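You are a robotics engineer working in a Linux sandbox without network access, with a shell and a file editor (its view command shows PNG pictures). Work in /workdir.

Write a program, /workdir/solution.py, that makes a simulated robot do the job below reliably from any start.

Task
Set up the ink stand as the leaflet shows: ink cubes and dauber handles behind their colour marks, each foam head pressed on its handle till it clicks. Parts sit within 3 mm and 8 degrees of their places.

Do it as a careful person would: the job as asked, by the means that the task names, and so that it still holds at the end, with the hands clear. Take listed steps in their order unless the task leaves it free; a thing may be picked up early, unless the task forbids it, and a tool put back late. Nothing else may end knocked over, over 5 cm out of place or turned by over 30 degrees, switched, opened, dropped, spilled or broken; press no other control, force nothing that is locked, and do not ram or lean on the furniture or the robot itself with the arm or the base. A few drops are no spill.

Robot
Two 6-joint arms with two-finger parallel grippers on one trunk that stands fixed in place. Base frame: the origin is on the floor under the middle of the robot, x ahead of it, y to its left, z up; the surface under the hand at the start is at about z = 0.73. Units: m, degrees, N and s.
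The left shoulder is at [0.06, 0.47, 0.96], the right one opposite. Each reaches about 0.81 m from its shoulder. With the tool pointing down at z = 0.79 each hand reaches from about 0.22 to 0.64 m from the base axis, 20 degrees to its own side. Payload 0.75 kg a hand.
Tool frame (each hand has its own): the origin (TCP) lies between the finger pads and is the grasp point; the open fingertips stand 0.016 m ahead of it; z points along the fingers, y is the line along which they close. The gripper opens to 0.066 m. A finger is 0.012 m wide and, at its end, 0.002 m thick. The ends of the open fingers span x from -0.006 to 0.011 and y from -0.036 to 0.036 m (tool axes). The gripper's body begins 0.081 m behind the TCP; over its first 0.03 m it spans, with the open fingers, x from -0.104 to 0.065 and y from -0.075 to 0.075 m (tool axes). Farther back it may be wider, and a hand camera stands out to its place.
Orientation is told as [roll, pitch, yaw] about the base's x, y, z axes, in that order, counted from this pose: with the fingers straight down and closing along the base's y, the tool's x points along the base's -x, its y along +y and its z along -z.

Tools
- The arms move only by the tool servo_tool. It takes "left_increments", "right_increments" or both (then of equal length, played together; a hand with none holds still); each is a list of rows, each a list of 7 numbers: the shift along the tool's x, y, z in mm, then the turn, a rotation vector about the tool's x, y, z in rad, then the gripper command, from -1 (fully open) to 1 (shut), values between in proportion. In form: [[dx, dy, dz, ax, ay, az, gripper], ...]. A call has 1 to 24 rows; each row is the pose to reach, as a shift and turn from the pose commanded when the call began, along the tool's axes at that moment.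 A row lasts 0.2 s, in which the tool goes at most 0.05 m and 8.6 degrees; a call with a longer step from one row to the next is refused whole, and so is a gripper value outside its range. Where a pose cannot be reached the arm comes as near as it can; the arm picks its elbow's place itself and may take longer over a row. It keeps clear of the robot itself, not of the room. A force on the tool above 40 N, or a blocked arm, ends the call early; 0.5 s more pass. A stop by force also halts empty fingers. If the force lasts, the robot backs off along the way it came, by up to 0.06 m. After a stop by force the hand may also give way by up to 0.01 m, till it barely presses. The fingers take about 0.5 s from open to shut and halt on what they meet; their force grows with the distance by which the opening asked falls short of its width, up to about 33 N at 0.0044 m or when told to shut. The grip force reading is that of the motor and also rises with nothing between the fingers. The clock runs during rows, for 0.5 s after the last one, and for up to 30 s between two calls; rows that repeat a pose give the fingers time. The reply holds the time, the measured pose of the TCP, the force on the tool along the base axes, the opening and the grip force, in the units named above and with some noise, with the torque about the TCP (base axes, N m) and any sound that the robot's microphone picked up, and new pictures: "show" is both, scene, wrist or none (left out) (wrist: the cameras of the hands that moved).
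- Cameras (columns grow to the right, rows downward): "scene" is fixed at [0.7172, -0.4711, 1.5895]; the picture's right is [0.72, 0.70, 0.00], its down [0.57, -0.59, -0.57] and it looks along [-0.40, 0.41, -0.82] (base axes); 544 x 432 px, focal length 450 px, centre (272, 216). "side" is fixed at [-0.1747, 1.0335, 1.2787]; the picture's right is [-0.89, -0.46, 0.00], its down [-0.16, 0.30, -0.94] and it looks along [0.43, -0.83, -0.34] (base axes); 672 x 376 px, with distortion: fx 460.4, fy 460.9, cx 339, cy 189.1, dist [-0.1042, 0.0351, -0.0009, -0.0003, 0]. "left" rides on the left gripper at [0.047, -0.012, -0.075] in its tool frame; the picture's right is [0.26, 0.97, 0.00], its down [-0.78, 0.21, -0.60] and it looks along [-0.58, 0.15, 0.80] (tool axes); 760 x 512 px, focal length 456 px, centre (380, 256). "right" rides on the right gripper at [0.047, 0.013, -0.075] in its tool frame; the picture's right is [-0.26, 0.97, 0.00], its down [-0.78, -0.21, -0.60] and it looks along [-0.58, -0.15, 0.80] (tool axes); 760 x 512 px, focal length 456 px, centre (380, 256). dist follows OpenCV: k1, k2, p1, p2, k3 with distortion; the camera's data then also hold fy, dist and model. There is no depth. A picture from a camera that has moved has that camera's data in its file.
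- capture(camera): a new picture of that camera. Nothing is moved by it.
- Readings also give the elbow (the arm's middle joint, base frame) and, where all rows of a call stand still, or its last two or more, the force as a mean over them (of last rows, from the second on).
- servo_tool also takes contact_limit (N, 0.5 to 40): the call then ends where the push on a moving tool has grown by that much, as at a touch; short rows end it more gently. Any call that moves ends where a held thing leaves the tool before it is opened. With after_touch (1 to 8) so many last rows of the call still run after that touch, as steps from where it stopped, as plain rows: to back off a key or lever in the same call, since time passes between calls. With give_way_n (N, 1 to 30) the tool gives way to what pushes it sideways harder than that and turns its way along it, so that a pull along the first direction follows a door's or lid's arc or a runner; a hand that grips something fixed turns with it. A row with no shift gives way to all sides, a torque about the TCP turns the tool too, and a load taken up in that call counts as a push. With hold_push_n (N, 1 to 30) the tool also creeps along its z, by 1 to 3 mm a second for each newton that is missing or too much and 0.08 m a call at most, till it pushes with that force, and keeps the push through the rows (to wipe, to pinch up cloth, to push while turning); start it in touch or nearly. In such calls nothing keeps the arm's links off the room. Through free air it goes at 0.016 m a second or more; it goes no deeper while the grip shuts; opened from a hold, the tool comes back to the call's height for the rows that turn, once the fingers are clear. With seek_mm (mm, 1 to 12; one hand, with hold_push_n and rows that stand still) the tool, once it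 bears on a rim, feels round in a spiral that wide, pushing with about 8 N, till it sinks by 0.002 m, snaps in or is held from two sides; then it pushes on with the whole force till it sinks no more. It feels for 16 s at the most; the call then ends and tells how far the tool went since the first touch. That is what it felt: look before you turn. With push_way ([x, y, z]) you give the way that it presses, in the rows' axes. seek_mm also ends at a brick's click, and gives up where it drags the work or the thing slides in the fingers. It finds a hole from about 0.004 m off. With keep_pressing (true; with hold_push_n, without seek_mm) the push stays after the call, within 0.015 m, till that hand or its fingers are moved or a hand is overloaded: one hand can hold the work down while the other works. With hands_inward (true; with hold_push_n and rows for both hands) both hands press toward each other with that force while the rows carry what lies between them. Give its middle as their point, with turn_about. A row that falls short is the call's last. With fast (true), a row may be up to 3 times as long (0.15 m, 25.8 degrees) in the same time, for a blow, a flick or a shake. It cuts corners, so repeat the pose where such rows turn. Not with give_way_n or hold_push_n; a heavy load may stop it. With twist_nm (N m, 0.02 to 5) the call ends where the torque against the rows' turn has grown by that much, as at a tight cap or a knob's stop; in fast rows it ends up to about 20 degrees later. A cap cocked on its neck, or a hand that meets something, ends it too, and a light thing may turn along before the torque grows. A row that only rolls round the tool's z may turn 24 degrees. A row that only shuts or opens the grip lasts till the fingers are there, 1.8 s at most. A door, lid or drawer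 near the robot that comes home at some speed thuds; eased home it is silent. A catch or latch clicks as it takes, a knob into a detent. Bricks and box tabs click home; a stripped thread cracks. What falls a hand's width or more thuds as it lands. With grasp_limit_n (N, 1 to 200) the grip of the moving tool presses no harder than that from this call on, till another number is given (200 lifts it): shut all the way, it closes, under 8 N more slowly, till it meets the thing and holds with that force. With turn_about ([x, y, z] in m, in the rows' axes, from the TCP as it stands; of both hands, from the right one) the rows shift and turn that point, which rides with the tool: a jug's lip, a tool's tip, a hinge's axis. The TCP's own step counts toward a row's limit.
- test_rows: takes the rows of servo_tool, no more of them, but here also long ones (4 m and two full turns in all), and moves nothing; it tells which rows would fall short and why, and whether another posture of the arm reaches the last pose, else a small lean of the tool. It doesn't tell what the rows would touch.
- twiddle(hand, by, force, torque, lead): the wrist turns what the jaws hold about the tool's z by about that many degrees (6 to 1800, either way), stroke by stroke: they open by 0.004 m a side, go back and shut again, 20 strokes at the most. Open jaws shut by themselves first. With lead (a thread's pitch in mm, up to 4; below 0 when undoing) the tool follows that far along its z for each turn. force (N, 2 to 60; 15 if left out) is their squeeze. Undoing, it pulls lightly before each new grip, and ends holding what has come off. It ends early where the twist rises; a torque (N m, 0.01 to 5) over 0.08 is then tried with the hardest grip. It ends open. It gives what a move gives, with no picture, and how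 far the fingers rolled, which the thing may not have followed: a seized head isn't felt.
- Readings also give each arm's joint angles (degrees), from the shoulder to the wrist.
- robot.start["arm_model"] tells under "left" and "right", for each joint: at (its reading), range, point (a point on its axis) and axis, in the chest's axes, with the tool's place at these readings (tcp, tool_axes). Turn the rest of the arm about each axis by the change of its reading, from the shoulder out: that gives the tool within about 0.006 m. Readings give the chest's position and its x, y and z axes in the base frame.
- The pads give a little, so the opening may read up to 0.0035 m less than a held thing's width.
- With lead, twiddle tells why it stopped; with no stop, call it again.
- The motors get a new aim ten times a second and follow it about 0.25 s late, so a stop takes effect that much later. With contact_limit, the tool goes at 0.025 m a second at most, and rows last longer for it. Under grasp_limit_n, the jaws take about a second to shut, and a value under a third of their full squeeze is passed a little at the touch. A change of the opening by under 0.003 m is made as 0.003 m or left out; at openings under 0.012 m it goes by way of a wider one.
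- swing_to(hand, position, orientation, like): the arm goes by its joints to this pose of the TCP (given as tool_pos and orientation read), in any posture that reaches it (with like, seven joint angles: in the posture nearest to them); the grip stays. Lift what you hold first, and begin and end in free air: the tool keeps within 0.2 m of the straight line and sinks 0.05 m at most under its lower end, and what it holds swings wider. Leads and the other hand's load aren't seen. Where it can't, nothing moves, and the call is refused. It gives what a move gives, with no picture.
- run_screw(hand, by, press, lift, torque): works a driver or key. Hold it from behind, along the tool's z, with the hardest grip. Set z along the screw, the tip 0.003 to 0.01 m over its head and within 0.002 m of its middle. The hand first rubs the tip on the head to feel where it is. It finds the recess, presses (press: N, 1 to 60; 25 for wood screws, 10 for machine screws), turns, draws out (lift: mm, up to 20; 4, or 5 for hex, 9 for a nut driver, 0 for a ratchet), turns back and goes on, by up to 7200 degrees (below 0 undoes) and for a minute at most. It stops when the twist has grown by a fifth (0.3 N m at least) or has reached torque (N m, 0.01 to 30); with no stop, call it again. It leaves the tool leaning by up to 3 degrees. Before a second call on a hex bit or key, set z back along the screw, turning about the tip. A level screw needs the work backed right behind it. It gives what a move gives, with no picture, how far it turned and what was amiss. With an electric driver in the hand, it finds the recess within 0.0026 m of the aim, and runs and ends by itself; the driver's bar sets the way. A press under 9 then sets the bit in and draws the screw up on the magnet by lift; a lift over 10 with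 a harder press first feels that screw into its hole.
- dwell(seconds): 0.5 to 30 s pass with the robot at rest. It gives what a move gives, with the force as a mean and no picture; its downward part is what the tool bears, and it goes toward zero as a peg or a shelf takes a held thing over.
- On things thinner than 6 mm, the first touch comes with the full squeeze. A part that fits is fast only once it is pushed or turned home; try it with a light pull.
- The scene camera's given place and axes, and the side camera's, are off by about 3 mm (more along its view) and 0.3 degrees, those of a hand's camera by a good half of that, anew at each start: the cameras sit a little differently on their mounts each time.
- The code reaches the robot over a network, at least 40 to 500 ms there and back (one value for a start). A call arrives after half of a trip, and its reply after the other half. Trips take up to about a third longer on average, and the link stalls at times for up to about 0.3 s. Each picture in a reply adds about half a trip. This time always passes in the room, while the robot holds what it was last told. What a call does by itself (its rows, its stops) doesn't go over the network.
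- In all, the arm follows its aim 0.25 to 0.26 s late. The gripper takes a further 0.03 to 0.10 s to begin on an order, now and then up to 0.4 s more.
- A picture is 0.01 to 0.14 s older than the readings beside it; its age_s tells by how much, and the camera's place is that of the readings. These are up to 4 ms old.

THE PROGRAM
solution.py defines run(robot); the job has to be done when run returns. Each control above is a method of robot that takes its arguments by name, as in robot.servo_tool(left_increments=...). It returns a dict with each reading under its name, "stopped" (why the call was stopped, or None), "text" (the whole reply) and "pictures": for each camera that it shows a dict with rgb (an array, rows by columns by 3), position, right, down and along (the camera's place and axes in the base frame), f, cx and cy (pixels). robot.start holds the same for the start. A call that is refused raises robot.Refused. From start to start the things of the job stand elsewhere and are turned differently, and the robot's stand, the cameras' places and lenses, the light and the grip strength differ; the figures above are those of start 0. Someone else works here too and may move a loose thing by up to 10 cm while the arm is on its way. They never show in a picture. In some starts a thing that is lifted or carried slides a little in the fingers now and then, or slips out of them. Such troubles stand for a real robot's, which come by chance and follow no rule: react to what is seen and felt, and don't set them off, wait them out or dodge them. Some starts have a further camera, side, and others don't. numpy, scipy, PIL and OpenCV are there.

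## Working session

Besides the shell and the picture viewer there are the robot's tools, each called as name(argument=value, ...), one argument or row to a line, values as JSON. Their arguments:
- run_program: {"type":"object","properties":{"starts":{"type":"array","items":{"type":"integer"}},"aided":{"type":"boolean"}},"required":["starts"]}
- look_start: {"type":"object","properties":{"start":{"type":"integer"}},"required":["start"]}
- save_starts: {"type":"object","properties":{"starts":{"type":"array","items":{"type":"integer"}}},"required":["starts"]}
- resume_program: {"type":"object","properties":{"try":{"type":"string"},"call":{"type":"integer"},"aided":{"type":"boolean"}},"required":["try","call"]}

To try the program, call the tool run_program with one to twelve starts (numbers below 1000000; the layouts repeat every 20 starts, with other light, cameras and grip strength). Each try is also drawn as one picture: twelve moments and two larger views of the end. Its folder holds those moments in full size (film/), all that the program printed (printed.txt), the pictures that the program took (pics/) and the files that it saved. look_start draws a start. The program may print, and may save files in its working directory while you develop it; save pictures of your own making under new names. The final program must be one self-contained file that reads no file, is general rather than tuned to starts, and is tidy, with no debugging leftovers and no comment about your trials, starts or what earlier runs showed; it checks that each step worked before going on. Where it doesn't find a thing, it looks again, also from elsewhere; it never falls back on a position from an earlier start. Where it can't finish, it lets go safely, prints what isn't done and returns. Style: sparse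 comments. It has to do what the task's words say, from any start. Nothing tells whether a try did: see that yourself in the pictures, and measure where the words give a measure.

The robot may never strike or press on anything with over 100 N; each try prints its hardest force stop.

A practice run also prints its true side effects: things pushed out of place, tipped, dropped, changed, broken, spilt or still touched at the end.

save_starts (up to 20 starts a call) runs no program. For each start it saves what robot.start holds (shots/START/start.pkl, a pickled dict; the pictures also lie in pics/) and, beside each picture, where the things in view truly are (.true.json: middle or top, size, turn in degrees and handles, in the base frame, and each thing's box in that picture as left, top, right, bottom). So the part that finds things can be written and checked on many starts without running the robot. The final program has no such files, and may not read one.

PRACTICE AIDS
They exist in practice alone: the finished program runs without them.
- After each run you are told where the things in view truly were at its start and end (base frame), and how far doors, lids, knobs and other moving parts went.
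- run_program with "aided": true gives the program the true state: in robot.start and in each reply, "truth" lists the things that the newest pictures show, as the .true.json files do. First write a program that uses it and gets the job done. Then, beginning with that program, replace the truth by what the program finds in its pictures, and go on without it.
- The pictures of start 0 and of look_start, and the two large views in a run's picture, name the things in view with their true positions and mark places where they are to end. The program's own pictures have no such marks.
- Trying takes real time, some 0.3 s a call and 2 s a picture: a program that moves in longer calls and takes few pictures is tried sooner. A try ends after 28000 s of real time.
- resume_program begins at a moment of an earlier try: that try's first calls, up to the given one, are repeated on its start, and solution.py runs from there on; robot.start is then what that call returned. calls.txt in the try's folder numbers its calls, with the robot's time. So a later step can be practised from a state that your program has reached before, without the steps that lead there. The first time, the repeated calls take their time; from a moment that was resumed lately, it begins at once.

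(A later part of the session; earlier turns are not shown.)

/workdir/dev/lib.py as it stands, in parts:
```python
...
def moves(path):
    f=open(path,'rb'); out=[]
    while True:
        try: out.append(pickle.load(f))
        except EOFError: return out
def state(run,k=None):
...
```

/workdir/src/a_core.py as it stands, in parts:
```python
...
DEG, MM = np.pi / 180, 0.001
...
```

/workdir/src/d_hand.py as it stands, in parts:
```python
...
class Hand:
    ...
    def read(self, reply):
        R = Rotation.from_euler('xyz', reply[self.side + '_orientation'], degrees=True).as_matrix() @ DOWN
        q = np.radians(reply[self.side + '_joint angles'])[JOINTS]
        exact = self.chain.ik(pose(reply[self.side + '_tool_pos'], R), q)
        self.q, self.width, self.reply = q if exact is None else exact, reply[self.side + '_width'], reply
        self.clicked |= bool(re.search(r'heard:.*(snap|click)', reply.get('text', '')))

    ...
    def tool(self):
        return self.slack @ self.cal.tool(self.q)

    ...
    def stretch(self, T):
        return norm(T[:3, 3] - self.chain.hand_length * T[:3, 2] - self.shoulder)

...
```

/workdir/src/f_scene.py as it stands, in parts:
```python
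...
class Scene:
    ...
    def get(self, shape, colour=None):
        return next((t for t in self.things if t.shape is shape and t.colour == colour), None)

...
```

```bash
cd /workdir && cat src/f_scene.py dev/overlay.py dev/lib.py dev/st.py dev/sh.py dev/d2.py dev/ed.py
```

```text
# ---------------------------------------------------------------- what is where

STAGES = [[(RAIL, None)]] + [[(shape, colour) for colour in range(6)] for shape in (HANDLE, HEAD, CUBE)]


class Scene:
    def __init__(self):
        self.things, self.clues = [], []
        self.bounds = self.home = None

    def get(self, shape, colour=None):
        return next((t for t in self.things if t.shape is shape and t.colour == colour), None)

    @property
    def base(self):
        return self.get(BASE)

    @property
    def stand(self):
        return [t for t in self.things if t.seated or t.shape is BASE]

    def without(self, thing):
        other = copy.copy(self)
        other.things = [t for t in self.things if t is not thing]
        return other

    def place_of(self, thing):
        if thing.shape is RAIL:
            return self.base.T @ pose(MM * np.array([0, RAIL_Y, POST]))
        y, z = {HANDLE: (RAIL_Y, FLOOR), HEAD: (RAIL_Y, FLOOR + COLLAR), CUBE: (POCKET_Y, FLOOR)}[thing.shape]
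        return self.base.T @ pose(MM * np.array([SLOTS[thing.colour], y, z]))

    def taker(self, thing):
        """The part that the thing goes into or onto."""
        return {HANDLE: self.get(RAIL), HEAD: self.get(HANDLE, thing.colour)}.get(thing.shape, self.base)

    def ready(self, thing):
        return self.taker(thing) in self.stand

    def move_base(self, T):
        change = T @ inv(self.base.T)
        for thing in self.stand:
            thing.T = change @ thing.T

    def clearance(self, P, spared=()):
        """Distance to the things, to the robot's stand, and to the leaflet and whatever stands beside the mat."""
        d = clearance(P, [t for t in self.things if t not in spared])
        x, y, z = np.moveaxis(P, -1, 0)
        d = np.minimum(d, np.maximum(x - 0.19, z - 0.1))
        if self.bounds is not None:
            (_, right), (far, left) = self.bounds
            d = np.minimum(d, 0.87 * (far + 0.045 + 0.55 * z - x))
            d = np.minimum(d, np.maximum(np.minimum(y - right, left - y) + 0.075, z - 0.085))
        return d

    def name_colours(self, shape):
        """Share out the colours that are still open among the loose parts of this shape."""
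        parts = [t for t in self.things if t.shape is shape and not t.seated]
        colours = sorted(set(range(6)) - {t.colour for t in self.things if t.shape is shape and t.seated})
        misfit = np.array([[3 if p.paint is None else min(hue_misfit(p.paint, k), 20) for k in colours] for p in parts])
        for part in parts:
            part.colour = None
        if parts and colours:
            pairs = list(zip(*linear_sum_assignment(misfit + [[6 * (1 - p.score)] for p in parts])))
            for i, k in pairs:
                if misfit[i, k] < 2.5:
                    parts[i].colour = colours[k]
            if all(self.get(shape, k) for k in colours):
                self.things = [t for t in self.things if t not in parts or t.colour is not None]

    def missing(self):
        return [key for key in itertools.chain(*STAGES) if self.get(*key) is None]

    def find(self, views, area):
        """Add the missing things that these views show, in their places or loose in the area."""
        self.things = [t for t in self.things if t.colour is not None or t.shape in (BASE, RAIL)]
        for shape, colour in self.missing():
            thing = Thing(shape, np.eye(4), colour)
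            if self.ready(thing) and self.sight_seated(thing, views):
                self.things.append(thing)
        if self.get(RAIL) is None:
            self.things += filter(None, [find_rail(views, self.things)])
        rests = [rest for rest in UPRIGHT if any(shape is rest[0] for shape, _ in self.missing())]
        self.things += find_parts(views, self.things, rests, area, 8 + len(self.missing()))
        for shape in (HANDLE, HEAD, CUBE):
            self.name_colours(shape)

    def sight_base(self, view):
        """Follow the base, and correct the camera's height and lean by it; False if it is not where it was."""
        seen, others = copy.copy(self.base), self.without(self.base).things
        if len(visible_edges(seen, view, others)[0]) < 70:
            return True
        quality, _ = fit(seen, [view], others, stiffness((0.6, 0.6, 0.4), (0.12, 0.12, 0.15)), 0.002)
        if quality < 0.66:
            other = copy.copy(self.base)
            search(other, [view], others, square(0.009, 0.001), np.arange(-3, 3.1, 0.5) * DEG, 2.5)
            better, _ = fit(other, [view], others, stiffness((4, 4, 0.4), (0.12, 0.12, 1.5)), 0.002)
            if better > max(quality + 0.14, 0.62):
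                quality, seen = better, other
        trace('  base', round(quality, 2), mm(diff(seen.T, self.base.T)[:3]), deg(diff(seen.T, self.base.T)[3:]), view.locked)  #D
        if quality > 0.5:
            level = flat_pose(*seen.T[:2, 3], 0, yaw_of(seen.T))
            view.T = level @ inv(seen.T) @ view.T
            self.move_base(level)
        return quality > 0.38

    def sight_seated(self, thing, views):
        """Whether the views show the thing in its place; if so, it is noted there."""
        goal = nearest_twin(thing.shape, self.place_of(thing), thing.T)
        guesses, others = [Thing(thing.shape, goal) for _ in range(3)], self.without(thing).things
        views, snug = facing(views, guesses[0].middle, -150), stiffness(1.5, (0.6, 0.6, 1 if thing.shape.period else 0))
        fits = [fit(seen, views, others, snug, reach) for seen, reach in zip(guesses, (0.001, 0.002, 0.003))]
        (quality, count), seen = max(zip(fits, guesses), key=lambda f: f[0])
        top = pose(MM * np.array(HOLDS[thing.shape].point))
        off, tint = diff(seen.T @ top, goal @ top), None if thing.shape is RAIL else paint(seen, views, others)
        if quality > 0.3 or len(views) < 2: trace('seated', thing, round(quality, 2), count, mm(off[:3]), deg(off[3:]), None if tint is None else (int(np.angle(tint) / DEG % 360), round(abs(tint), 2)))  #D
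        if (quality < 0.42 or count < 20 or norm(off[:2]) > 0.0028 or norm(off[3:]) > 5 * DEG
                or abs(off[2]) > (0.0045 if thing.shape is HEAD else 0.0022)
                or tint is not None and (abs(tint) < 0.12 or hue_misfit(tint, thing.colour) > 6)):
            return False
        thing.T, thing.seated, thing.proud = shifted(goal, off[:3] * (0.7, 0.7, 0)), True, off[2]
        return True

    def revise(self, view, spared=()):
        """Forget the things that should be plain in the view and are not; gives where they were."""
        gone = []
        for thing in self.things:
            if thing.shape is BASE or thing in spared or not facing([view], thing.middle, -150):
                continue
            others = self.without(thing).things
            count = len(visible_edges(thing, view, others)[0])
            share = count / max(len(visible_edges(thing, view, others if thing.seated else [], unhidden)[0]), 1)
            if count < 40 or share < (0.25 if thing.shape is RAIL else 0.6) or unit(view.eye - thing.middle)[2] < 0.5:
                continue
            seen = copy.copy(thing)
            quality, _ = fit(seen, [view], others, stiffness((2, 2, 0), (0, 0, 3)), 0.003)
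            if quality < 0.45: trace('  doubt', thing, round(quality, 2), count, mm(diff(seen.T, thing.T)[:2]))  #D
            if quality < 0.3:
                gone.append(thing)
        for thing in gone:
            self.forget(thing)
        return gone

    def forget(self, thing):
        self.things = self.without(thing).things
        self.clues.append(thing.middle)


# ---- development overlay
import pickle, os, time
np.set_printoptions(precision=2, suppress=True, linewidth=220, legacy='1.25')
CALLS = [0]; SHOWN = [0]; T0 = time.time(); PLAYS = []
def mm(x): return np.round(np.asarray(x) * 1e3, 1)
def deg(x): return np.round(np.asarray(x) / DEG, 1)
def trace(*a):
    with open('trace.txt', 'a') as f: print(f'{CALLS[0]:4d} {time.time() - T0:4.0f}', *a, file=f)
def show(view, things):
    im = view.rgb[:, :, ::-1].copy()
    cs, _ = cv2.findContours(view.hidden.astype('u1'), cv2.RETR_LIST, cv2.CHAIN_APPROX_NONE)
    cv2.drawContours(im, cs, -1, (255, 0, 255), 1)
    for t in things:
        P, D = visible_edges(t, view, things)
        for u in view.project(apply(t.T, P)):
            cv2.circle(im, tuple((u * 16).astype(int)), 18, (255, 255, 0) if t.shape is not BASE else (255, 0, 0), -1, cv2.LINE_AA, 4)
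    cv2.putText(im, str(CALLS[0]), (5, 500), 0, 0.8, (0, 255, 0), 2)
    cv2.imwrite(f'o{CALLS[0]:04d}.jpg', im, [cv2.IMWRITE_JPEG_QUALITY, 88])
    pickle.dump(dict(T=view.T, f=view.f, centre=view.centre, hidden=np.packbits(view.hidden), png=cv2.imencode('.png', view.rgb)[1],
                     things=[(t.shape.name, t.T, t.colour, t.seated) for t in things], q=getattr(view, 'q', None), side=getattr(view, 'side', None)), open(f'o{CALLS[0]:04d}.pkl', 'wb'))
SHAPES = {s.name: s for s in (BASE, RAIL, HANDLE, HEAD, CUBE)}
class _P(pickle.Pickler):
    def persistent_id(self, o):
        if isinstance(o, Shape): return 'shape:' + o.name
        if isinstance(o, _Spy): return 'robot:'
        if isinstance(o, type) and globals().get(o.__name__) is o and o.__module__ == __name__: return 'class:' + o.__name__
def checkpoint(job):
    with open(f'state{CALLS[0]}.pkl', 'wb') as f: _P(f).dump(job)
    trace('checkpoint', CALLS[0])
def resumed(job, robot):
    path = '/workdir/dev/RESUME'
    if not os.path.exists(path): return job
    name = open(path).read().strip()
    class U(pickle.Unpickler):
        def persistent_load(self, k):
            kind, n = k.split(':')
            return SHAPES[n] if kind == 'shape' else robot if kind == 'robot' else globals()[n]
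    CALLS[0] = int(name.split('state')[-1][:-4])
    return U(open('/workdir/' + name, 'rb')).load()
class _Spy:
    def __init__(self, robot): self._r = robot
    def __getattr__(self, k):
        v = getattr(self._r, k)
        if k in ('start', 'Refused'): return v
        def call(*a, **kw):
            CALLS[0] += 1
            r = v(*a, **kw)
            if r.get('stopped'): trace('STOP', r['stopped'])
            heard = [l for l in r['text'].split('\n') if 'sound' in l or 'heard' in l]
            if heard: trace('SOUND', heard)
            return r
        return call
_follow = Hand.follow
def _f(self, corners, *a, **k):
    q0, sag = self.q, np.r_[self.bias, self.lag]
    _follow(self, corners, *a, **k)
    with open('moves.pkl', 'ab') as f: pickle.dump((CALLS[0], self.side, q0, np.array(corners), self.aim, self.q, sag, self.reply[self.side + '_ft_force']), f)
Hand.follow = _f
if os.path.exists('/workdir/dev/RESUME'):
    _init = Hand.__init__
    Hand.__init__ = lambda self, robot, side: None
_run = run
def run(robot):
    _run(_Spy(robot))
import pickle,sys,time,glob,json
for _f in sorted(glob.glob('/workdir/src/*.py')): exec(compile(open(_f).read(),_f,'exec'))
np.set_printoptions(precision=3, suppress=True, linewidth=200)
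def draw(view,things,scale=1,im=None,crop=None):
    im=cv2.resize(view.rgb[:,:,::-1],None,fx=scale,fy=scale,interpolation=cv2.INTER_CUBIC)
    cs,_=cv2.findContours(cv2.resize(view.hidden.astype('u1'),None,fx=scale,fy=scale,interpolation=0),cv2.RETR_LIST,cv2.CHAIN_APPROX_NONE)
    cv2.drawContours(im,cs,-1,(255,0,255),1)
    for t in things:
        P,D=visible_edges(t,view,things)
        for u in view.project(apply(t.T,P)):
            cv2.circle(im,tuple(((u+0.5)*scale*16-8).astype(int)),int(16*max(0.7,scale/3)),(255,255,0) if t.shape is not BASE else (255,0,0),-1,cv2.LINE_AA,4)
    if crop is not None:
        c=((view.project(crop[0])+0.5)*scale).astype(int); r=int(crop[1]*scale)
        im=cv2.copyMakeBorder(im,2*r,2*r,2*r,2*r,0); c=np.clip(c,-r,[760*scale+r,512*scale+r]).astype(int)
        im=im[c[1]+r:c[1]+3*r,c[0]+r:c[0]+3*r]
    return im
def sheet(ims,n,name='v/a.png'):
    ims=list(ims); h=max(i.shape[0] for i in ims); w=max(i.shape[1] for i in ims)
    ims=[cv2.copyMakeBorder(i,0,h-i.shape[0],0,w-i.shape[1],0) for i in ims]
    while len(ims)%n: ims.append(np.zeros_like(ims[0]))
    cv2.imwrite('/workdir/'+name,np.vstack([np.hstack(ims[k:k+n]) for k in range(0,len(ims),n)]))
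SHAPES={s.name:s for s in (BASE,RAIL,HANDLE,HEAD,CUBE)}
def trace(*a): pass
def show(*a): pass
def mm(x): return np.round(np.asarray(x)*1e3,1)
def deg(x): return np.round(np.asarray(x)/DEG,1)
def shot(run,k):
    d=pickle.load(open(glob.glob(f'/workdir/runs/{run}*')[0]+f'/o{k:04d}.pkl','rb'))
    v=View(dict(rgb=cv2.imdecode(d['png'],1),f=d['f'],cx=d['centre'][0]+.5,cy=d['centre'][1]+.5),d['T'])
    v.hidden=np.unpackbits(d['hidden']).reshape(v.hidden.shape)>0; v.q,v.side,v.locked=d['q'],d['side'],True
    things=[]
    for n,T,c,s in d['things']: t=Thing(SHAPES[n],T,c); t.seated=s; things.append(t)
    return v,things
def moves(path):
    f=open(path,'rb'); out=[]
    while True:
        try: out.append(pickle.load(f))
        except EOFError: return out
def state(run,k=None):
    d=glob.glob(f'/workdir/runs/{run}*')[0]
    ks=sorted(int(f.split('state')[-1][:-4]) for f in glob.glob(d+'/state*.pkl'))
    k=ks[0] if k is None else max(x for x in ks if x<=k)
    class U(pickle.Unpickler):
        def persistent_load(self,key):
            kind,n=key.split(':')
            return SHAPES[n] if kind=='shape' else None if kind=='robot' else globals()[n]
    return U(open(f'{d}/state{k}.pkl','rb')).load()
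import sys,glob,re
import numpy as np
def vecs(l): return [np.array(v.split(),float) for v in re.findall(r'\[([-\d. ]+)\]',l)]
for d in sorted(sum([glob.glob(f'runs/{a}*') for a in sys.argv[1:]],[])):
    L=open(d+'/trace.txt').read().split('\n'); T='\n'.join(L)
    big=[]; last={}
    for l in L:
        if ' load ' in l:
            w=l.split(); q=float(re.search(r' (\d\.\d+) ',l[10:]).group(1))
            if w[0] not in last or q>last[w[0]][0]: last[w[0]]=(q,' '.join(x for x in w[3:5] if x.isalpha()),vecs(l))
    big=[f'{k}:{n} {v[0]} {v[1]}' for k,(q,n,v) in last.items() if np.linalg.norm(v[0])>3.2 or np.linalg.norm(v[1])>5]
    stalls=max([len(x.split('\n')) for x in re.findall(r'(?:.* lower .*\n)+',T)]+[1])-1
    print(d[5:],'snap',T.count('snap'),'thud',T.count('thud'),'stop',T.count('STOP'),'plans',T.count('PLAN'),'in?',T.count('in?'),'maxlower',stalls,'minq',min(q for q,_,_ in last.values()),'|',[l[:4].strip()+l[17:] for l in L if 'TROUBLE' in l],big)
# sheet of overlay pictures: sh.py run n calls...
exec(open('dev/lib.py').read())
d=glob.glob('runs/'+sys.argv[1]+'*')[0]
sheet([cv2.imread(f'{d}/o{int(k):04d}.jpg') for k in sys.argv[3:]],int(sys.argv[2]))
exec(open('dev/lib.py').read())
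np.set_printoptions(legacy='1.25')
def trace(*a): print('     ',*a)
def hd(T): return int(np.arctan2(-T[0,1],T[1,1])/DEG)
def txt(p,shape): return f"{p.hand.side[0]}{p.cost:.1f}/t{angle(-EZ,p.grasp[:3,2])/DEG:.0f}/{hd(p.start@p.grasp)}>{hd(p.end@p.grasp)}"+(f"/s{p.grasp[0,3]*1e3:.0f}" if shape in (RAIL,BASE) else '')
for run in sys.argv[1:]:
    job=state(run); S=job.scene; H=job.hands; out=[]; t0=time.time()
    for shape,colour in [(RAIL,None)]+list(itertools.product((HANDLE,HEAD,CUBE),range(6))):
        if shape is RAIL or (shape,colour)==(HANDLE,0):
            d=plan_drag(H,S)
            if d: out.append('drag '+str(mm((d.end-d.start)[:2,3]))+txt(d,BASE)); S.move_base(d.end)
        t=S.get(shape,colour)
        if t is None: out.append('missing'); continue
        p=plan_move(H,S,t,t.T,S.place_of(t)); s=''
        if p is None or p.cost>6:
            rl=plan_relay(H,S,t,S.place_of(t),p.cost-2 if p else np.inf)
            if rl: s='['+txt(rl,shape)+'@%d,%d]'%tuple(rl.end[:2,3]*1000); t.T=rl.end; p=plan_move(H,S,t,t.T,S.place_of(t))
        out.append(s+('--' if p is None else txt(p,shape)))
        t.T,t.seated=S.place_of(t),True
    print(run,'%.0fs'%(time.time()-t0),' '.join(out))
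def rep(path, *pairs):
    path = '/workdir/src/' + path; s = open(path).read()
    for a, b in zip(pairs[::2], pairs[1::2]):
        assert s.count(a) == 1, (s.count(a), a)
        s = s.replace(a, b)
    open(path, 'w').write(s)
def between(path, a, b, new):
    path = '/workdir/src/' + path; s = open(path).read()
    assert s.count(a) == 1, (s.count(a), a)
    i = s.index(a); j = s.index(b, i + 1) if b else len(s)
    open(path, 'w').write(s[:i] + new + s[j:])
```

```bash
cd /workdir && ls runs/ | tail -25 && grep -n -E "PLAN orange cube|STOP|TROUBLE" runs/021_start32/trace.txt | head -60
```

```text
016_start6
016_start7
017_start0
018_start0
019_start21
019_start23
019_start26
019_start27
020_start20
020_start22
020_start24
020_start25
020_start28
020_start29
020_start30
020_start47
021_start31
021_start32
021_start33
021_start34
021_start35
021_start36
021_start37
021_start38
021_start39
403: 349  606 PLAN orange cube left hand 4.63 tilt 26.0 [-2.1  0.  30.2] 54.0 to [446.1 -50.   18. ]
418: 363  625 STOP stopped in row 5 (left hand): the force on the tool passed its limit at 40 N (the readings are from after the stop); the commanded pose is now the measured one
419: 363  625 TROUBLE the left hand was stopped: stopped in row 5 (left hand): the force on the tool passed its limit at 40 N (the readings are from after the stop); the commanded pose is now the measured one
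524: 463  766 PLAN orange cube left hand 4.79 tilt 26.0 [-2.1  0.  30.2] 54.0 to [446.1 -50.8  18. ]
540: 478  787 TROUBLE the left hand cannot reach
575: 510  838 PLAN orange cube left hand 4.77 tilt 26.0 [-2.1  0.  30.2] 54.0 to [445.8 -50.5  18. ]
592: 527  864 STOP stopped in row 5 (left hand): the force on the tool passed its limit at 40 N (the readings are from after the stop); the commanded pose is now the measured one
593: 527  864 TROUBLE the left hand was stopped: stopped in row 5 (left hand): the force on the tool passed its limit at 40 N (the readings are from after the stop); the commanded pose is now the measured one
606: 540  888 PLAN orange cube left hand 4.8 tilt 26.0 [-2.1  0.  30.2] 54.0 to [445.6 -51.1  18. ]
624: 557  916 TROUBLE the left hand cannot reach
637: 570  941 PLAN orange cube left hand 4.8 tilt 26.0 [-2.1  0.  30.2] 54.0 to [445.7 -51.   18. ]
657: 590  972 STOP stopped in row 3 (left hand): the force on the tool passed its limit at 40 N (the readings are from after the stop); the commanded pose is now the measured one
675: 605  996 TROUBLE the left hand cannot reach
688: 618 1019 PLAN orange cube left hand 4.8 tilt 26.0 [-2.1  0.  30.2] 54.0 to [445.8 -51.   18. ]
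700: 630 1038 STOP stopped in row 5 (left hand): the force on the tool passed its limit at 40 N (the readings are from after the stop); the commanded pose is now the measured one
701: 630 1038 TROUBLE the left hand was stopped: stopped in row 5 (left hand): the force on the tool passed its limit at 40 N (the readings are from after the stop); the commanded pose is now the measured one
714: 643 1062 PLAN orange cube left hand 4.8 tilt 26.0 [-2.1  0.  30.2] 54.0 to [445.6 -51.   18. ]
731: 659 1086 TROUBLE the left hand cannot reach
744: 672 1108 PLAN orange cube left hand 4.8 tilt 26.0 [-2.1  0.  30.2] 54.0 to [445.7 -50.9  18. ]
757: 685 1129 STOP stopped in row 5 (left hand): the force on the tool passed its limit at 40 N (the readings are from after the stop); the commanded pose is now the measured one
758: 685 1129 TROUBLE the left hand was stopped: stopped in row 5 (left hand): the force on the tool passed its limit at 40 N (the readings are from after the stop); the commanded pose is now the measured one
```

View /workdir/start0/pics/000_scene.png

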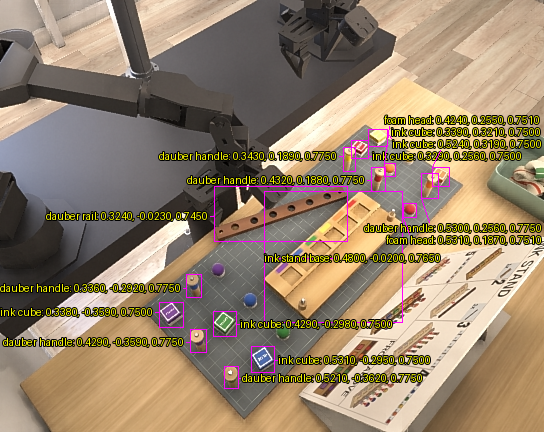

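```bash
cd /workdir && sed -n 403,425p runs/021_start32/trace.txt | cut -c1-200; sed -n 524,542p runs/021_start32/trace.txt | cut -c1-200; grep -E "effort|drag|PLAN" runs/021_start32/trace.txt | cut -c1-140 | head -50
```

```text
 349  606 PLAN orange cube left hand 4.63 tilt 26.0 [-2.1  0.  30.2] 54.0 to [446.1 -50.   18. ]
 350  607   way left hand height 123.8 room 15.2
 352  610 target orange cube 0.8 170 [-0.2 -0.   0. ] True
 353  611   settle [ 1.2 -0.2  2.1] [-0.1 -0.4 -0.1]
 354  612   settle [ 0.6 -1.3  0.9] [-0.3 -0.2 -0.2]
 355  613   settle [ 0.4 -1.6  0.1] [-0.1  0.1 -0.2]
 356  614   settle [-1.2  0.7 -1. ] [0.1 0.2 0.3]
 357  615   settle [-1.3  0.1 -0.6] [-0.   0.3  0.1]
 358  616 shut 0.0308 33.1
 358  616   way left hand height 145.3 room 12.8
 360  621   base 0.71 [ 1.8 -1.   1.2] [-0.3 -0.   0.6] True
 360  621 load orange cube 0.41 118 [ 0.2 -0.3 -0.9] [-0.   0.4  0.1] [ 3.5 -0.4 12.3]
 360  621 load orange cube 0.8 117 [-0.6 -0.2 -1.7] [-0.1 -0.2  0.1] [ 2.9 -0.3 11.4]
 361  622   settle [ 2.8 -2.7 10. ] [-0.9 -0.6  0.1]
 362  624   settle [ 0.1 -0.8  3.8] [-0.3 -0.2  0.2]
 363  625 STOP stopped in row 5 (left hand): the force on the tool passed its limit at 40 N (the readings are from after the stop); the commanded pose is now the measured one
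 363  625 TROUBLE the left hand was stopped: stopped in row 5 (left hand): the force on the tool passed its limit at 40 N (the readings are from after the stop); the commanded pose is now the measured
 364  626   way left hand height 136.0 room 20.0
 366  632   base 0.61 [-1.7  0.7 -0. ] [ 0.  -0.  -0.4] True
 366  632   way left hand height 210.0 room 20.0
 368  635   base 0.81 [ 0.1 -0.3 -0.1] [ 0. -0. -0.] True
 368  636   way left hand height 40.5 room 16.0
 370  641   base 0.75 [-0.2 -0.3  0.1] [0.1 0.1 0.1] True
 463  766 PLAN orange cube left hand 4.79 tilt 26.0 [-2.1  0.  30.2] 54.0 to [446.1 -50.8  18. ]
 463  766   way right hand height 81.2 room 20.0
 465  769   way left hand height 81.8 room 20.0
 467  772 target orange cube 0.82 160 [ 0.  -0.7 -0. ] True
 468  773   settle [ 4.  -0.6  1.5] [-0.1 -1.1  0. ]
 469  774   settle [ 2.4 -2.5  7.5] [-0.8 -0.9 -0.2]
 470  775   settle [ 1.8 -0.3  2.1] [-0.1 -0.5  0.2]
 471  776   settle [2.6 0.5 1.4] [ 0.3 -0.7 -0.3]
 472  777   settle [1.1 0.2 0.9] [ 0.2 -0.2 -0.2]
 473  777   settle [ 2.  -0.8  0.6] [-0.2 -0.7  0.1]
 474  778   settle [ 1.6 -2.   4.9] [-0.6 -0.5  0.2]
 475  779   settle [ 0.4 -0.4 -0.9] [ 0.2 -0.1 -0.2]
 476  782 shut 0.0308 32.5
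 476  782   way left hand height 94.3 room 20.0
 478  787   base 0.7 [ 2.1 -1.2  0. ] [-0.   0.1 -0.1] False
 478  787 load orange cube 0.78 116 [ 0.5 -0.2 -0.2] [-0.1 -0.1 -0.2] [ 4.5 -0.2 11.5]
 478  787 TROUBLE the left hand cannot reach
 479  789   way left hand height 125.2 room 20.0
 481  794   base 0.64 [-2.   1.5 -0.1] [-0.1 -0.   0.1] True
  28   61 effort 0
  28   61 PLAN rail right hand 0.15 tilt 0.0 [ 2.5  0.  18.5] 56.0 to [ 506.2 -119.7   36. ]
  49   99 effort 0
  49   99 PLAN red handle left hand 1.23 tilt 21.0 [-0.2  0.  71.4] 48.0 to [505.8  -5.   18. ]
  70  136 PLAN orange handle left hand 3.01 tilt 30.0 [-1.3  0.  71.3] 48.0 to [506.1 -50.8  18. ]
  93  173 PLAN yellow handle right hand 0.57 tilt 15.0 [ 0.6  0.  71.4] 48.0 to [506.5 -96.4  18. ]
 115  207 PLAN green handle right hand 0.13 tilt 0.0 [ 2.5  0.  71. ] 48.0 to [ 506.4 -142.4   18. ]
 135  243 PLAN blue handle right hand 0.05 tilt 0.0 [ 2.5  0.  71. ] 48.0 to [ 506.3 -189.1   18. ]
 156  279 PLAN purple handle right hand 0.16 tilt 0.0 [ 2.5  0.  71. ] 48.0 to [ 506.1 -234.9   18. ]
 178  314 PLAN red head left hand 1.67 tilt 21.0 [-1.8  0.  21.4] 50.8 to [506.   -4.8  84. ]
 203  359 PLAN orange head left hand 3.81 tilt 30.0 [-3.6  0.  21.9] 50.8 to [506.4 -50.5  84. ]
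 227  409 PLAN yellow head left hand 0.02 tilt 0.0 [ 2.5  0.  18.5] 50.8 to [348.5 -15.5   0. ]
 242  433 PLAN green head right hand 0.55 tilt 8.0 [ 0.9  0.  19.9] 50.8 to [ 506.4 -142.6   84. ]
 263  470 PLAN blue head right hand 0.42 tilt 0.0 [ 2.5  0.  18.5] 50.8 to [ 506.4 -188.6   84. ]
 281  502 PLAN purple head right hand 0.3 tilt 0.0 [ 2.5  0.  18.5] 50.8 to [ 506. -235.   84.]
 303  538 PLAN yellow head right hand 0.51 tilt 8.0 [ 0.9  0.  19.9] 50.8 to [506.  -96.6  84. ]
 324  570 PLAN red cube left hand 2.18 tilt 15.0 [-0.2  0.  29.3] 54.0 to [446.6  -4.6  18. ]
 349  606 PLAN orange cube left hand 4.63 tilt 26.0 [-2.1  0.  30.2] 54.0 to [446.1 -50.   18. ]
 378  651 PLAN yellow cube left hand 0.14 tilt 0.0 [ 2.5  0.  27. ] 54.0 to [348.5 -15.5   0. ]
 396  672 PLAN green cube right hand 1.31 tilt 0.0 [ 2.5  0.  27. ] 54.0 to [ 445.9 -142.5   18. ]
 419  704 PLAN blue cube right hand 1.53 tilt 8.0 [ 1.1  0.  28.4] 54.0 to [ 446.3 -188.7   18. ]
 441  734 PLAN purple cube right hand 1.28 tilt 0.0 [ 2.5  0.  27. ] 54.0 to [ 446.2 -235.    18. ]
 463  766 PLAN orange cube left hand 4.79 tilt 26.0 [-2.1  0.  30.2] 54.0 to [446.1 -50.8  18. ]
 492  811 PLAN yellow cube right hand 1.66 tilt 0.0 [ 2.5  0.  27. ] 54.0 to [445.9 -97.   18. ]
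 510  838 PLAN orange cube left hand 4.77 tilt 26.0 [-2.1  0.  30.2] 54.0 to [445.8 -50.5  18. ]
 540  888 PLAN orange cube left hand 4.8 tilt 26.0 [-2.1  0.  30.2] 54.0 to [445.6 -51.1  18. ]
 570  941 PLAN orange cube left hand 4.8 tilt 26.0 [-2.1  0.  30.2] 54.0 to [445.7 -51.   18. ]
 618 1019 PLAN orange cube left hand 4.8 tilt 26.0 [-2.1  0.  30.2] 54.0 to [445.8 -51.   18. ]
 643 1062 PLAN orange cube left hand 4.8 tilt 26.0 [-2.1  0.  30.2] 54.0 to [445.6 -51.   18. ]
 672 1108 PLAN orange cube left hand 4.8 tilt 26.0 [-2.1  0.  30.2] 54.0 to [445.7 -50.9  18. ]
```

```bash
cd /workdir && cat dev/m1.py; python dev/m1.py 021_start32 355 364
```

```text
exec(open('dev/lib.py').read())
np.set_printoptions(precision=1)
for c,side,q0,cor,aim,q,bias,f in moves(glob.glob('runs/'+sys.argv[1]+'*')[0]+'/moves.pkl'):
    if int(sys.argv[2])<=c<=int(sys.argv[3]): print(c,side[0],'goal',deg(cor[-1]),'aim-goal',deg(aim-cor[-1]),'q-goal',deg(q-cor[-1]),'bias',deg(bias))
355 l goal [ 33.6  38.5  95.4 -30.1  28.1  69.4] aim-goal [ 0.1 -0.5 -0.6 -0.1 -0.1  0.4] q-goal [ 0.   0.1 -0.3  0.5  0.  -0.6] bias [-0.1  0.  -0.3 -0.   0.  -0.3 -0.   0.   0.2 -0.  -0.1  0.1]
356 l goal [ 33.6  38.5  95.4 -30.1  28.1  69.4] aim-goal [-0.  -1.9  0.1 -0.3 -0.1  0.5] q-goal [ 0.1  0.   0.1 -0.   0.2  0.4] bias [-0.1  0.  -0.3  0.1  0.  -0.4 -0.  -0.   0.1  0.  -0.1  0.1]
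357 l goal [ 33.6  38.5  95.4 -30.1  28.1  69.4] aim-goal [-0.  -1.9 -0.5 -0.2 -0.   0.3] q-goal [ 0.  -0.   0.1  0.5  0.1 -0.3] bias [-0.1  0.1 -0.3  0.1  0.  -0.4 -0.   0.   0.1  0.  -0.1  0.1]
359 l goal [ 58.6  66.5  30.4 -18.9  68.5  65.3] aim-goal [ 0.1 -0.7 -0.1 -0.4 -0.1  0.5] q-goal [ 0.1 -0.6  0.6  0.   0.2  0. ] bias [-0.1  0.1 -0.3  0.1  0.  -0.4 -0.   0.   0.1  0.  -0.1  0. ]
361 l goal [ 58.6  68.3  28.3 -18.7  68.7  65.2] aim-goal [-0.  -0.7 -0.7 -0.3 -0.2  0.4] q-goal [-0.1 -0.6 -0.6 -0.1  0.1  0. ] bias [-0.1  0.1 -0.3  0.1  0.  -0.4 -0.   0.   0.1  0.  -0.1  0. ]
362 l goal [ 58.6  68.3  28.3 -18.7  68.7  65.2] aim-goal [ 0.2 -0.6 -0.  -0.2 -0.1  0.4] q-goal [ 0.  -0.5  0.4 -0.1 -0.1  0.4] bias [-0.1 -0.1 -0.4  0.1  0.1 -0.4 -0.   0.1  0.1  0.  -0.1  0. ]
364 l goal [ 58.6  64.1  25.5 -18.1  74.6  62.5] aim-goal [ 0.1 -2.3 -0.5 -0.2 -0.2  0.4] q-goal [-0.1 -0.8 -1.2 -0.4 -0.   0.4] bias [-0.1 -0.2 -0.3  0.   0.  -0.4 -0.   0.1  0.   0.  -0.1  0. ]
```

```bash
cd /workdir && cat > dev/m2.py <<'E'
exec(open('dev/lib.py').read())
np.set_printoptions(precision=1)
rows=[]
for d in sorted(glob.glob('runs/019*')+glob.glob('runs/02[01]*')):
    job=state(d[5:]); H={h.side:h for h in job.hands}
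    for c,side,q0,cor,aim,q,bias,f in moves(d+'/moves.pkl'):
        h=H[side]; T=h.cal.tool(q); Tg=h.cal.tool(cor[-1])
        if T[2,3]<0.14: rows.append((h.stretch(T),q[2]/DEG,norm(f),abs((T-Tg)[2,3])*1e3,norm((T-Tg)[:2,3])*1e3))
R=np.array(rows)
for a in np.r_[0.4,0.5,0.54,np.arange(0.56,0.606,0.005)]:
    b={0.4:0.5,0.5:0.54,0.54:0.56}.get(a,a+0.005)
    m=(R[:,0]>=a)&(R[:,0]<b)
    if m.sum(): print(round(a,3),m.sum(),'elbow',R[m,1].mean().round(0),'F',np.percentile(R[m,2],[50,90,99,100]),'dz',np.percentile(R[m,3],[50,90]),'dxy',np.percentile(R[m,4],[50,90]))
E
python dev/m2.py; cat runs/019*/trace.txt runs/02[01]*/trace.txt | grep PLAN | awk '{for(i=1;i<=NF;i++) if($i=="hand") print $(i-2), int($(i+1))}' | sort | uniq -c
```

```text
0.4 1008 elbow 95.0 F [ 6.7 12.6 17.1 19.3] dz [0.7 2.1] dxy [0.9 2.3]
0.5 506 elbow 72.0 F [ 7.3 15.  19.  21.8] dz [0.8 2.6] dxy [0.8 1.9]
0.54 300 elbow 61.0 F [ 7.6 17.3 25.7 28.3] dz [0.9 2.8] dxy [0.8 1.9]
0.56 121 elbow 55.0 F [ 8.3 18.7 23.1 26. ] dz [1.1 3.2] dxy [0.8 1.6]
0.565 281 elbow 52.0 F [ 8.4 20.1 24.8 28.7] dz [1.  2.6] dxy [0.8 1.8]
0.57 344 elbow 49.0 F [ 9.1 23.1 28.6 32.9] dz [1.1 2.7] dxy [0.8 1.7]
0.575 465 elbow 46.0 F [ 8.9 23.3 29.1 33.1] dz [1.3 3.4] dxy [0.8 1.9]
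0.58 548 elbow 43.0 F [ 9.4 24.1 30.8 32.9] dz [1.4 3.3] dxy [0.8 1.8]
0.585 451 elbow 40.0 F [10.4 25.8 32.1 35. ] dz [1.3 3.3] dxy [0.8 1.8]
0.59 415 elbow 35.0 F [11.4 27.2 33.8 34.5] dz [1.7 4.1] dxy [0.9 2.1]
0.595 259 elbow 31.0 F [14.  26.6 34.1 39. ] dz [2.  5.9] dxy [1.  2.4]
0.6 20 elbow 26.0 F [16.7 29.  29.5 29.6] dz [3.5 8.5] dxy [1.  2.5]
      3 base 0
      1 base 1
      2 base 2
     11 cube 0
     96 cube 1
     17 cube 2
     10 cube 3
     12 cube 4
      1 cube 6
     89 handle 0
     20 handle 1
      7 handle 2
      6 handle 3
      2 handle 4
     73 head 0
     27 head 1
     15 head 2
      7 head 3
      2 head 4
      3 head 5
      9 rail 0
      5 rail 1
      2 rail 2
      4 rail 3
      1 rail 5
```

```bash
cd /workdir && awk '$1>=388 && $1<=412' runs/021_start35/trace.txt | cut -c1-170; echo; awk '$1>=228 && $1<=262' runs/021_start39/trace.txt | cut -c1-170
```

```text
 388  697   settle [ 0.3 -0.3  0.7] [ 0.1 -0.1 -0.1]
 389  698   settle [ 0.   0.2 -0.1] [-0.1  0.1  0.1]
 390  699 shut 0.031 29.3
 390  699   way right hand height 133.4 room 14.2
 392  705   base 0.75 [-5.7 -1.2 -1.9] [0.1 0.  0. ] True
 392  705 load green cube 0.83 125 [-0.4  0.2  0.1] [0.1 0.6 0.1] [ 3.4  0.2 11. ]
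 393  707   settle [ 0.1 -0.2 -0.9] [-0.   0.  -0.1]
 394  708   settle [ 0.  -0.8 -2.4] [-0.1 -0.1 -0.3]
 395  709   settle [0.3 0.2 0.1] [0.1 0.  0. ]
 396  710   lower [0. 0.] [-0.3 -0.3  3.2] [-15. -14.   2.]
 397  712   lower [0. 0.] [1.  0.8 0.2] [6. 6. 7.]
 398  714   base 0.7 [ 6.8  0.8 -0.3] [0.1 0.  0. ] True
 398  714 load green cube 0.81 106 [ 0.2  0.1 -0.2] [-0.2  0.4 -0.1] [ 3.6  0.2 10.8]
 398  714 in? [7.  1.7 0.6] [ 0.5 -0.1  0.1] False
 400  717   base 0.22 [ 1.2 -0.8 -2.3] [ 0.1 -0.1  0.2] True
 400  717 load green cube 0.83 125 [-0.2 -0.1  0.2] [ 0.2 -0.3  0.1] [ 3.4  0.2 11. ]
 400  717 TROUBLE the base is not where it was
 401  719   way right hand height 107.6 room 20.0
 403  723   base 0.59 [-1.   0.5 -0.5] [ 0.1 -0.1 -0. ] True
 403  723   way right hand height 210.0 room 20.0
 405  726   base 0.81 [-0.2  0.1 -0.3] [0.  0.  0.1] True
 405  727   way right hand height 96.7 room 20.0
 407  731   base 0.75 [ 0.1 -0.1 -0.1] [0.  0.2 0. ] True
 407  731 load green cube 0.81 125 [ 0.1  0.  -0.1] [0.  0.1 0.1] [ 3.5  0.2 11. ]
 408  732   settle [-0.3  0.2  0.7] [-0.  -0.   0.3]
 412  736   base 0.78 [-0.  -0.  -0.2] [0.  0.1 0. ] True
 412  736 target green cube 0.75 190 [ 0.3  0.  -0. ] True
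 412  736 checkpoint 412
 412  736 PLAN blue cube right hand 1.56 tilt 8.0 [ 1.1  0.  28.4] 54.0 to [ 466.8 -128.8   18. ]

 228  437   settle [-1.9 -1.  -0.1] [ 0.2  0.4 -0.1]
 229  438   settle [-1.3 -0.6 -0.3] [-0.   0.1 -0.5]
 230  440   settle [ 1.3 -0.4  2.8] [-0.3 -0.1 -0.3]
 231  441   settle [ 0.5 -1.1  4.8] [-0.2 -0.1  0. ]
 232  442   settle [ 1.3 -2.5  3.7] [-0.5 -0.5 -0. ]
 233  444   settle [-1.   0.4 -2.1] [0.  0.2 0. ]
 234  446   lower [0. 0.] [ 1.3 -0.4  5.2] [-20.  18.   2.]
 235  450   lower [0. 0.] [ 1.6 -1.1  4.8] [ 6. -5.  2.]
 236  454   lower [-1.8  1.3] [-0.1  0.4  4.7] [ 22. -21.   0.]
 237  458   lower [ 0.1 -1. ] [ 1.1 -0.2  5.1] [-10.   9.   3.]
 238  462   lower [-0.6  1. ] [ 0.6 -0.9  4.8] [ 2. -2. -3.]
 239  465   lower [-1.8  0.7] [ 0.1 -1.1  4.6] [ 22. -21.   2.]
 240  469   lower [1.2 0.3] [ 2.  -3.5  4.8] [ 16. -16.   8.]
 241  474   lower [-2.5  3.7] [-1.8  2.   5.2] [-7.  7. -2.]
 242  479   lower [ 0.8 -3.9] [ 2.9 -2.6  5.4] [-19.  19.   2.]
 243  484   lower [0.3 2.8] [ 0.5 -1.2  4.8] [ 6. -6. -1.]
 244  487   press 6 [-1.6 -0.1  3.1] [-14.  14.   4.] False
 245  490   press 10 [-0.8 -1.   3. ] [-14.  12.   9.] False
 246  494   press 14 [-0.6 -2.7  2.8] [-12.  12.  14.] False
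 248  500   base 0.86 [-1.7 -1.8 -0. ] [ 0.  -0.  -0.3] True
 248  500 load orange head 0.81 47 [ 0.1  0.  -0.1] [ 0.1  0.6 -0. ] [ 2.9 -0.2 13.4]
 248  500 in? [-1.1 -1.7  2.5] [-0.2  0.6  0.6] False
 251  504   base 0.86 [1.7 2.  0.2] [-0.   0.   0.4] False
 251  504 seated orange head 0.74 88 [ 1.3 -0.1 -1. ] [ 0.4  0.2 -0. ] (49, 0.74)
 251  505   way left hand height 133.5 room 21.3
 253  507 seated orange head 0.7 78 [-1.  -2.8 -0.1] [0.4 0.1 0. ] (48, 0.72)
 253  507 TROUBLE the orange head is not seen in its place
 255  509   way left hand height 184.5 room 20.0
 257  511   base 0.86 [-1.7 -2.1 -0.2] [ 0.1 -0.1 -0.2] True
 257  511   way left hand height 205.6 room 20.0
 259  514   base 0.85 [-0.3 -0.3 -0. ] [-0.1 -0.  -0.1] True
 259  514 seated orange head 0.81 181 [0.1 0.9 2.1] [ 0.2 -0.1  0. ] (52, 0.92)
 259  514 checkpoint 259
 259  514 PLAN yellow head left hand 3.14 tilt 26.0 [-2.8  0.  21.7] 50.8 to [526.1   3.1  84. ]
 260  516   way left hand height 82.1 room 20.0
 262  519 target yellow head 0.77 90 [-0.1  0.  -0. ] True
```

```bash
cd /workdir && ls runs/021_start35/o03[89]*.jpg runs/021_start35/o040*.jpg runs/021_start39/o02[2-6]*.jpg
```

```text
runs/021_start35/o0382.jpg
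runs/021_start35/o0386.jpg
runs/021_start35/o0392.jpg
runs/021_start35/o0398.jpg
runs/021_start35/o0405.jpg
runs/021_start39/o0224.jpg
runs/021_start39/o0226.jpg
runs/021_start39/o0248.jpg
runs/021_start39/o0251.jpg
runs/021_start39/o0253.jpg
runs/021_start39/o0259.jpg
runs/021_start39/o0262.jpg
```

```bash
cd /workdir && python dev/sh.py 021_start35 2 392 398 && cp v/a.png v/b.png && python dev/sh.py 021_start39 2 226 248 251 253; awk '$1>=215 && $1<=227' runs/021_start39/trace.txt | cut -c1-170; grep " base " runs/021_start35/trace.txt | awk '$1>330 && $1<392' | cut -c1-100
```

```text
 215  398   lower [0.8 1.2] [2.1 0.4 4.9] [-0.  0.  6.]
 216  404   lower [-0.7 -1.3] [ 1.8 -1.1  4.8] [-9.  8.  4.]
 217  409   lower [-2.3  2.8] [-1.3 -0.   4.5] [ 13. -11.  -1.]
 218  414   lower [ 0.3 -1.8] [ 2.6 -1.   4.8] [-18.  19.   3.]
 219  419   lower [0.3 1.8] [ 0.8 -0.1  4.5] [-0.  1. -2.]
 220  421   press 6 [0.4 0.9 2.7] [-16.  15.   5.] False
 221  424   press 10 [1.1 1.6 2.7] [-13.  13.   9.] False
 222  427   press 14 [ 0.5 -0.2  2.3] [ 13. -12.  18.] False
 224  431 load orange head 0.81 47 [ 0.   0.  -0.1] [-0.6  0.7  0.1] [ 3.  -0.2 13.3]
 224  431 in? [ 0.8 -0.   7.6] [ 0.6 -0.2  0. ] False
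 226  434   base 0.85 [2.  3.  0.1] [-0.   0.   0.3] False
 226  434 load orange head 0.8 47 [-0.   0.   0.1] [-0.3  0.1  0.1] [ 2.9 -0.2 13.4]
 226  434 taker orange handle 0.76 84 [0.3 0.5 0. ] -0.0
 227  435   settle [ 0.2  1.4 -1.3] [0.  0.  0.2]
 334  614   base 0.72 [-0.3  0.2 -0.3] [-0.  -0.  -0.1] True
 341  626   base 0.62 [-0.1  0.1  0. ] [-0. -0.  0.] True
 344  630   base 0.7 [ 0.1  0.  -0.4] [-0.1 -0.  -0.1] True
 355  646   base 0.67 [-0.1 -0.5  0.2] [-0.  -0.1 -0. ] False
 362  657   base 0.62 [ 0.2 -0.1  0. ] [-0.  -0.   0.1] False
 365  661   base 0.69 [-0.1  0.4  0. ] [-0.1 -0.1 -0.1] True
 375  681   base 0.71 [ 0.3 -0.2 -0.1] [-0.   0.1  0. ] True
 382  688   base 0.73 [ 0.1  0.  -0.2] [-0.1  0.1  0.1] True
```

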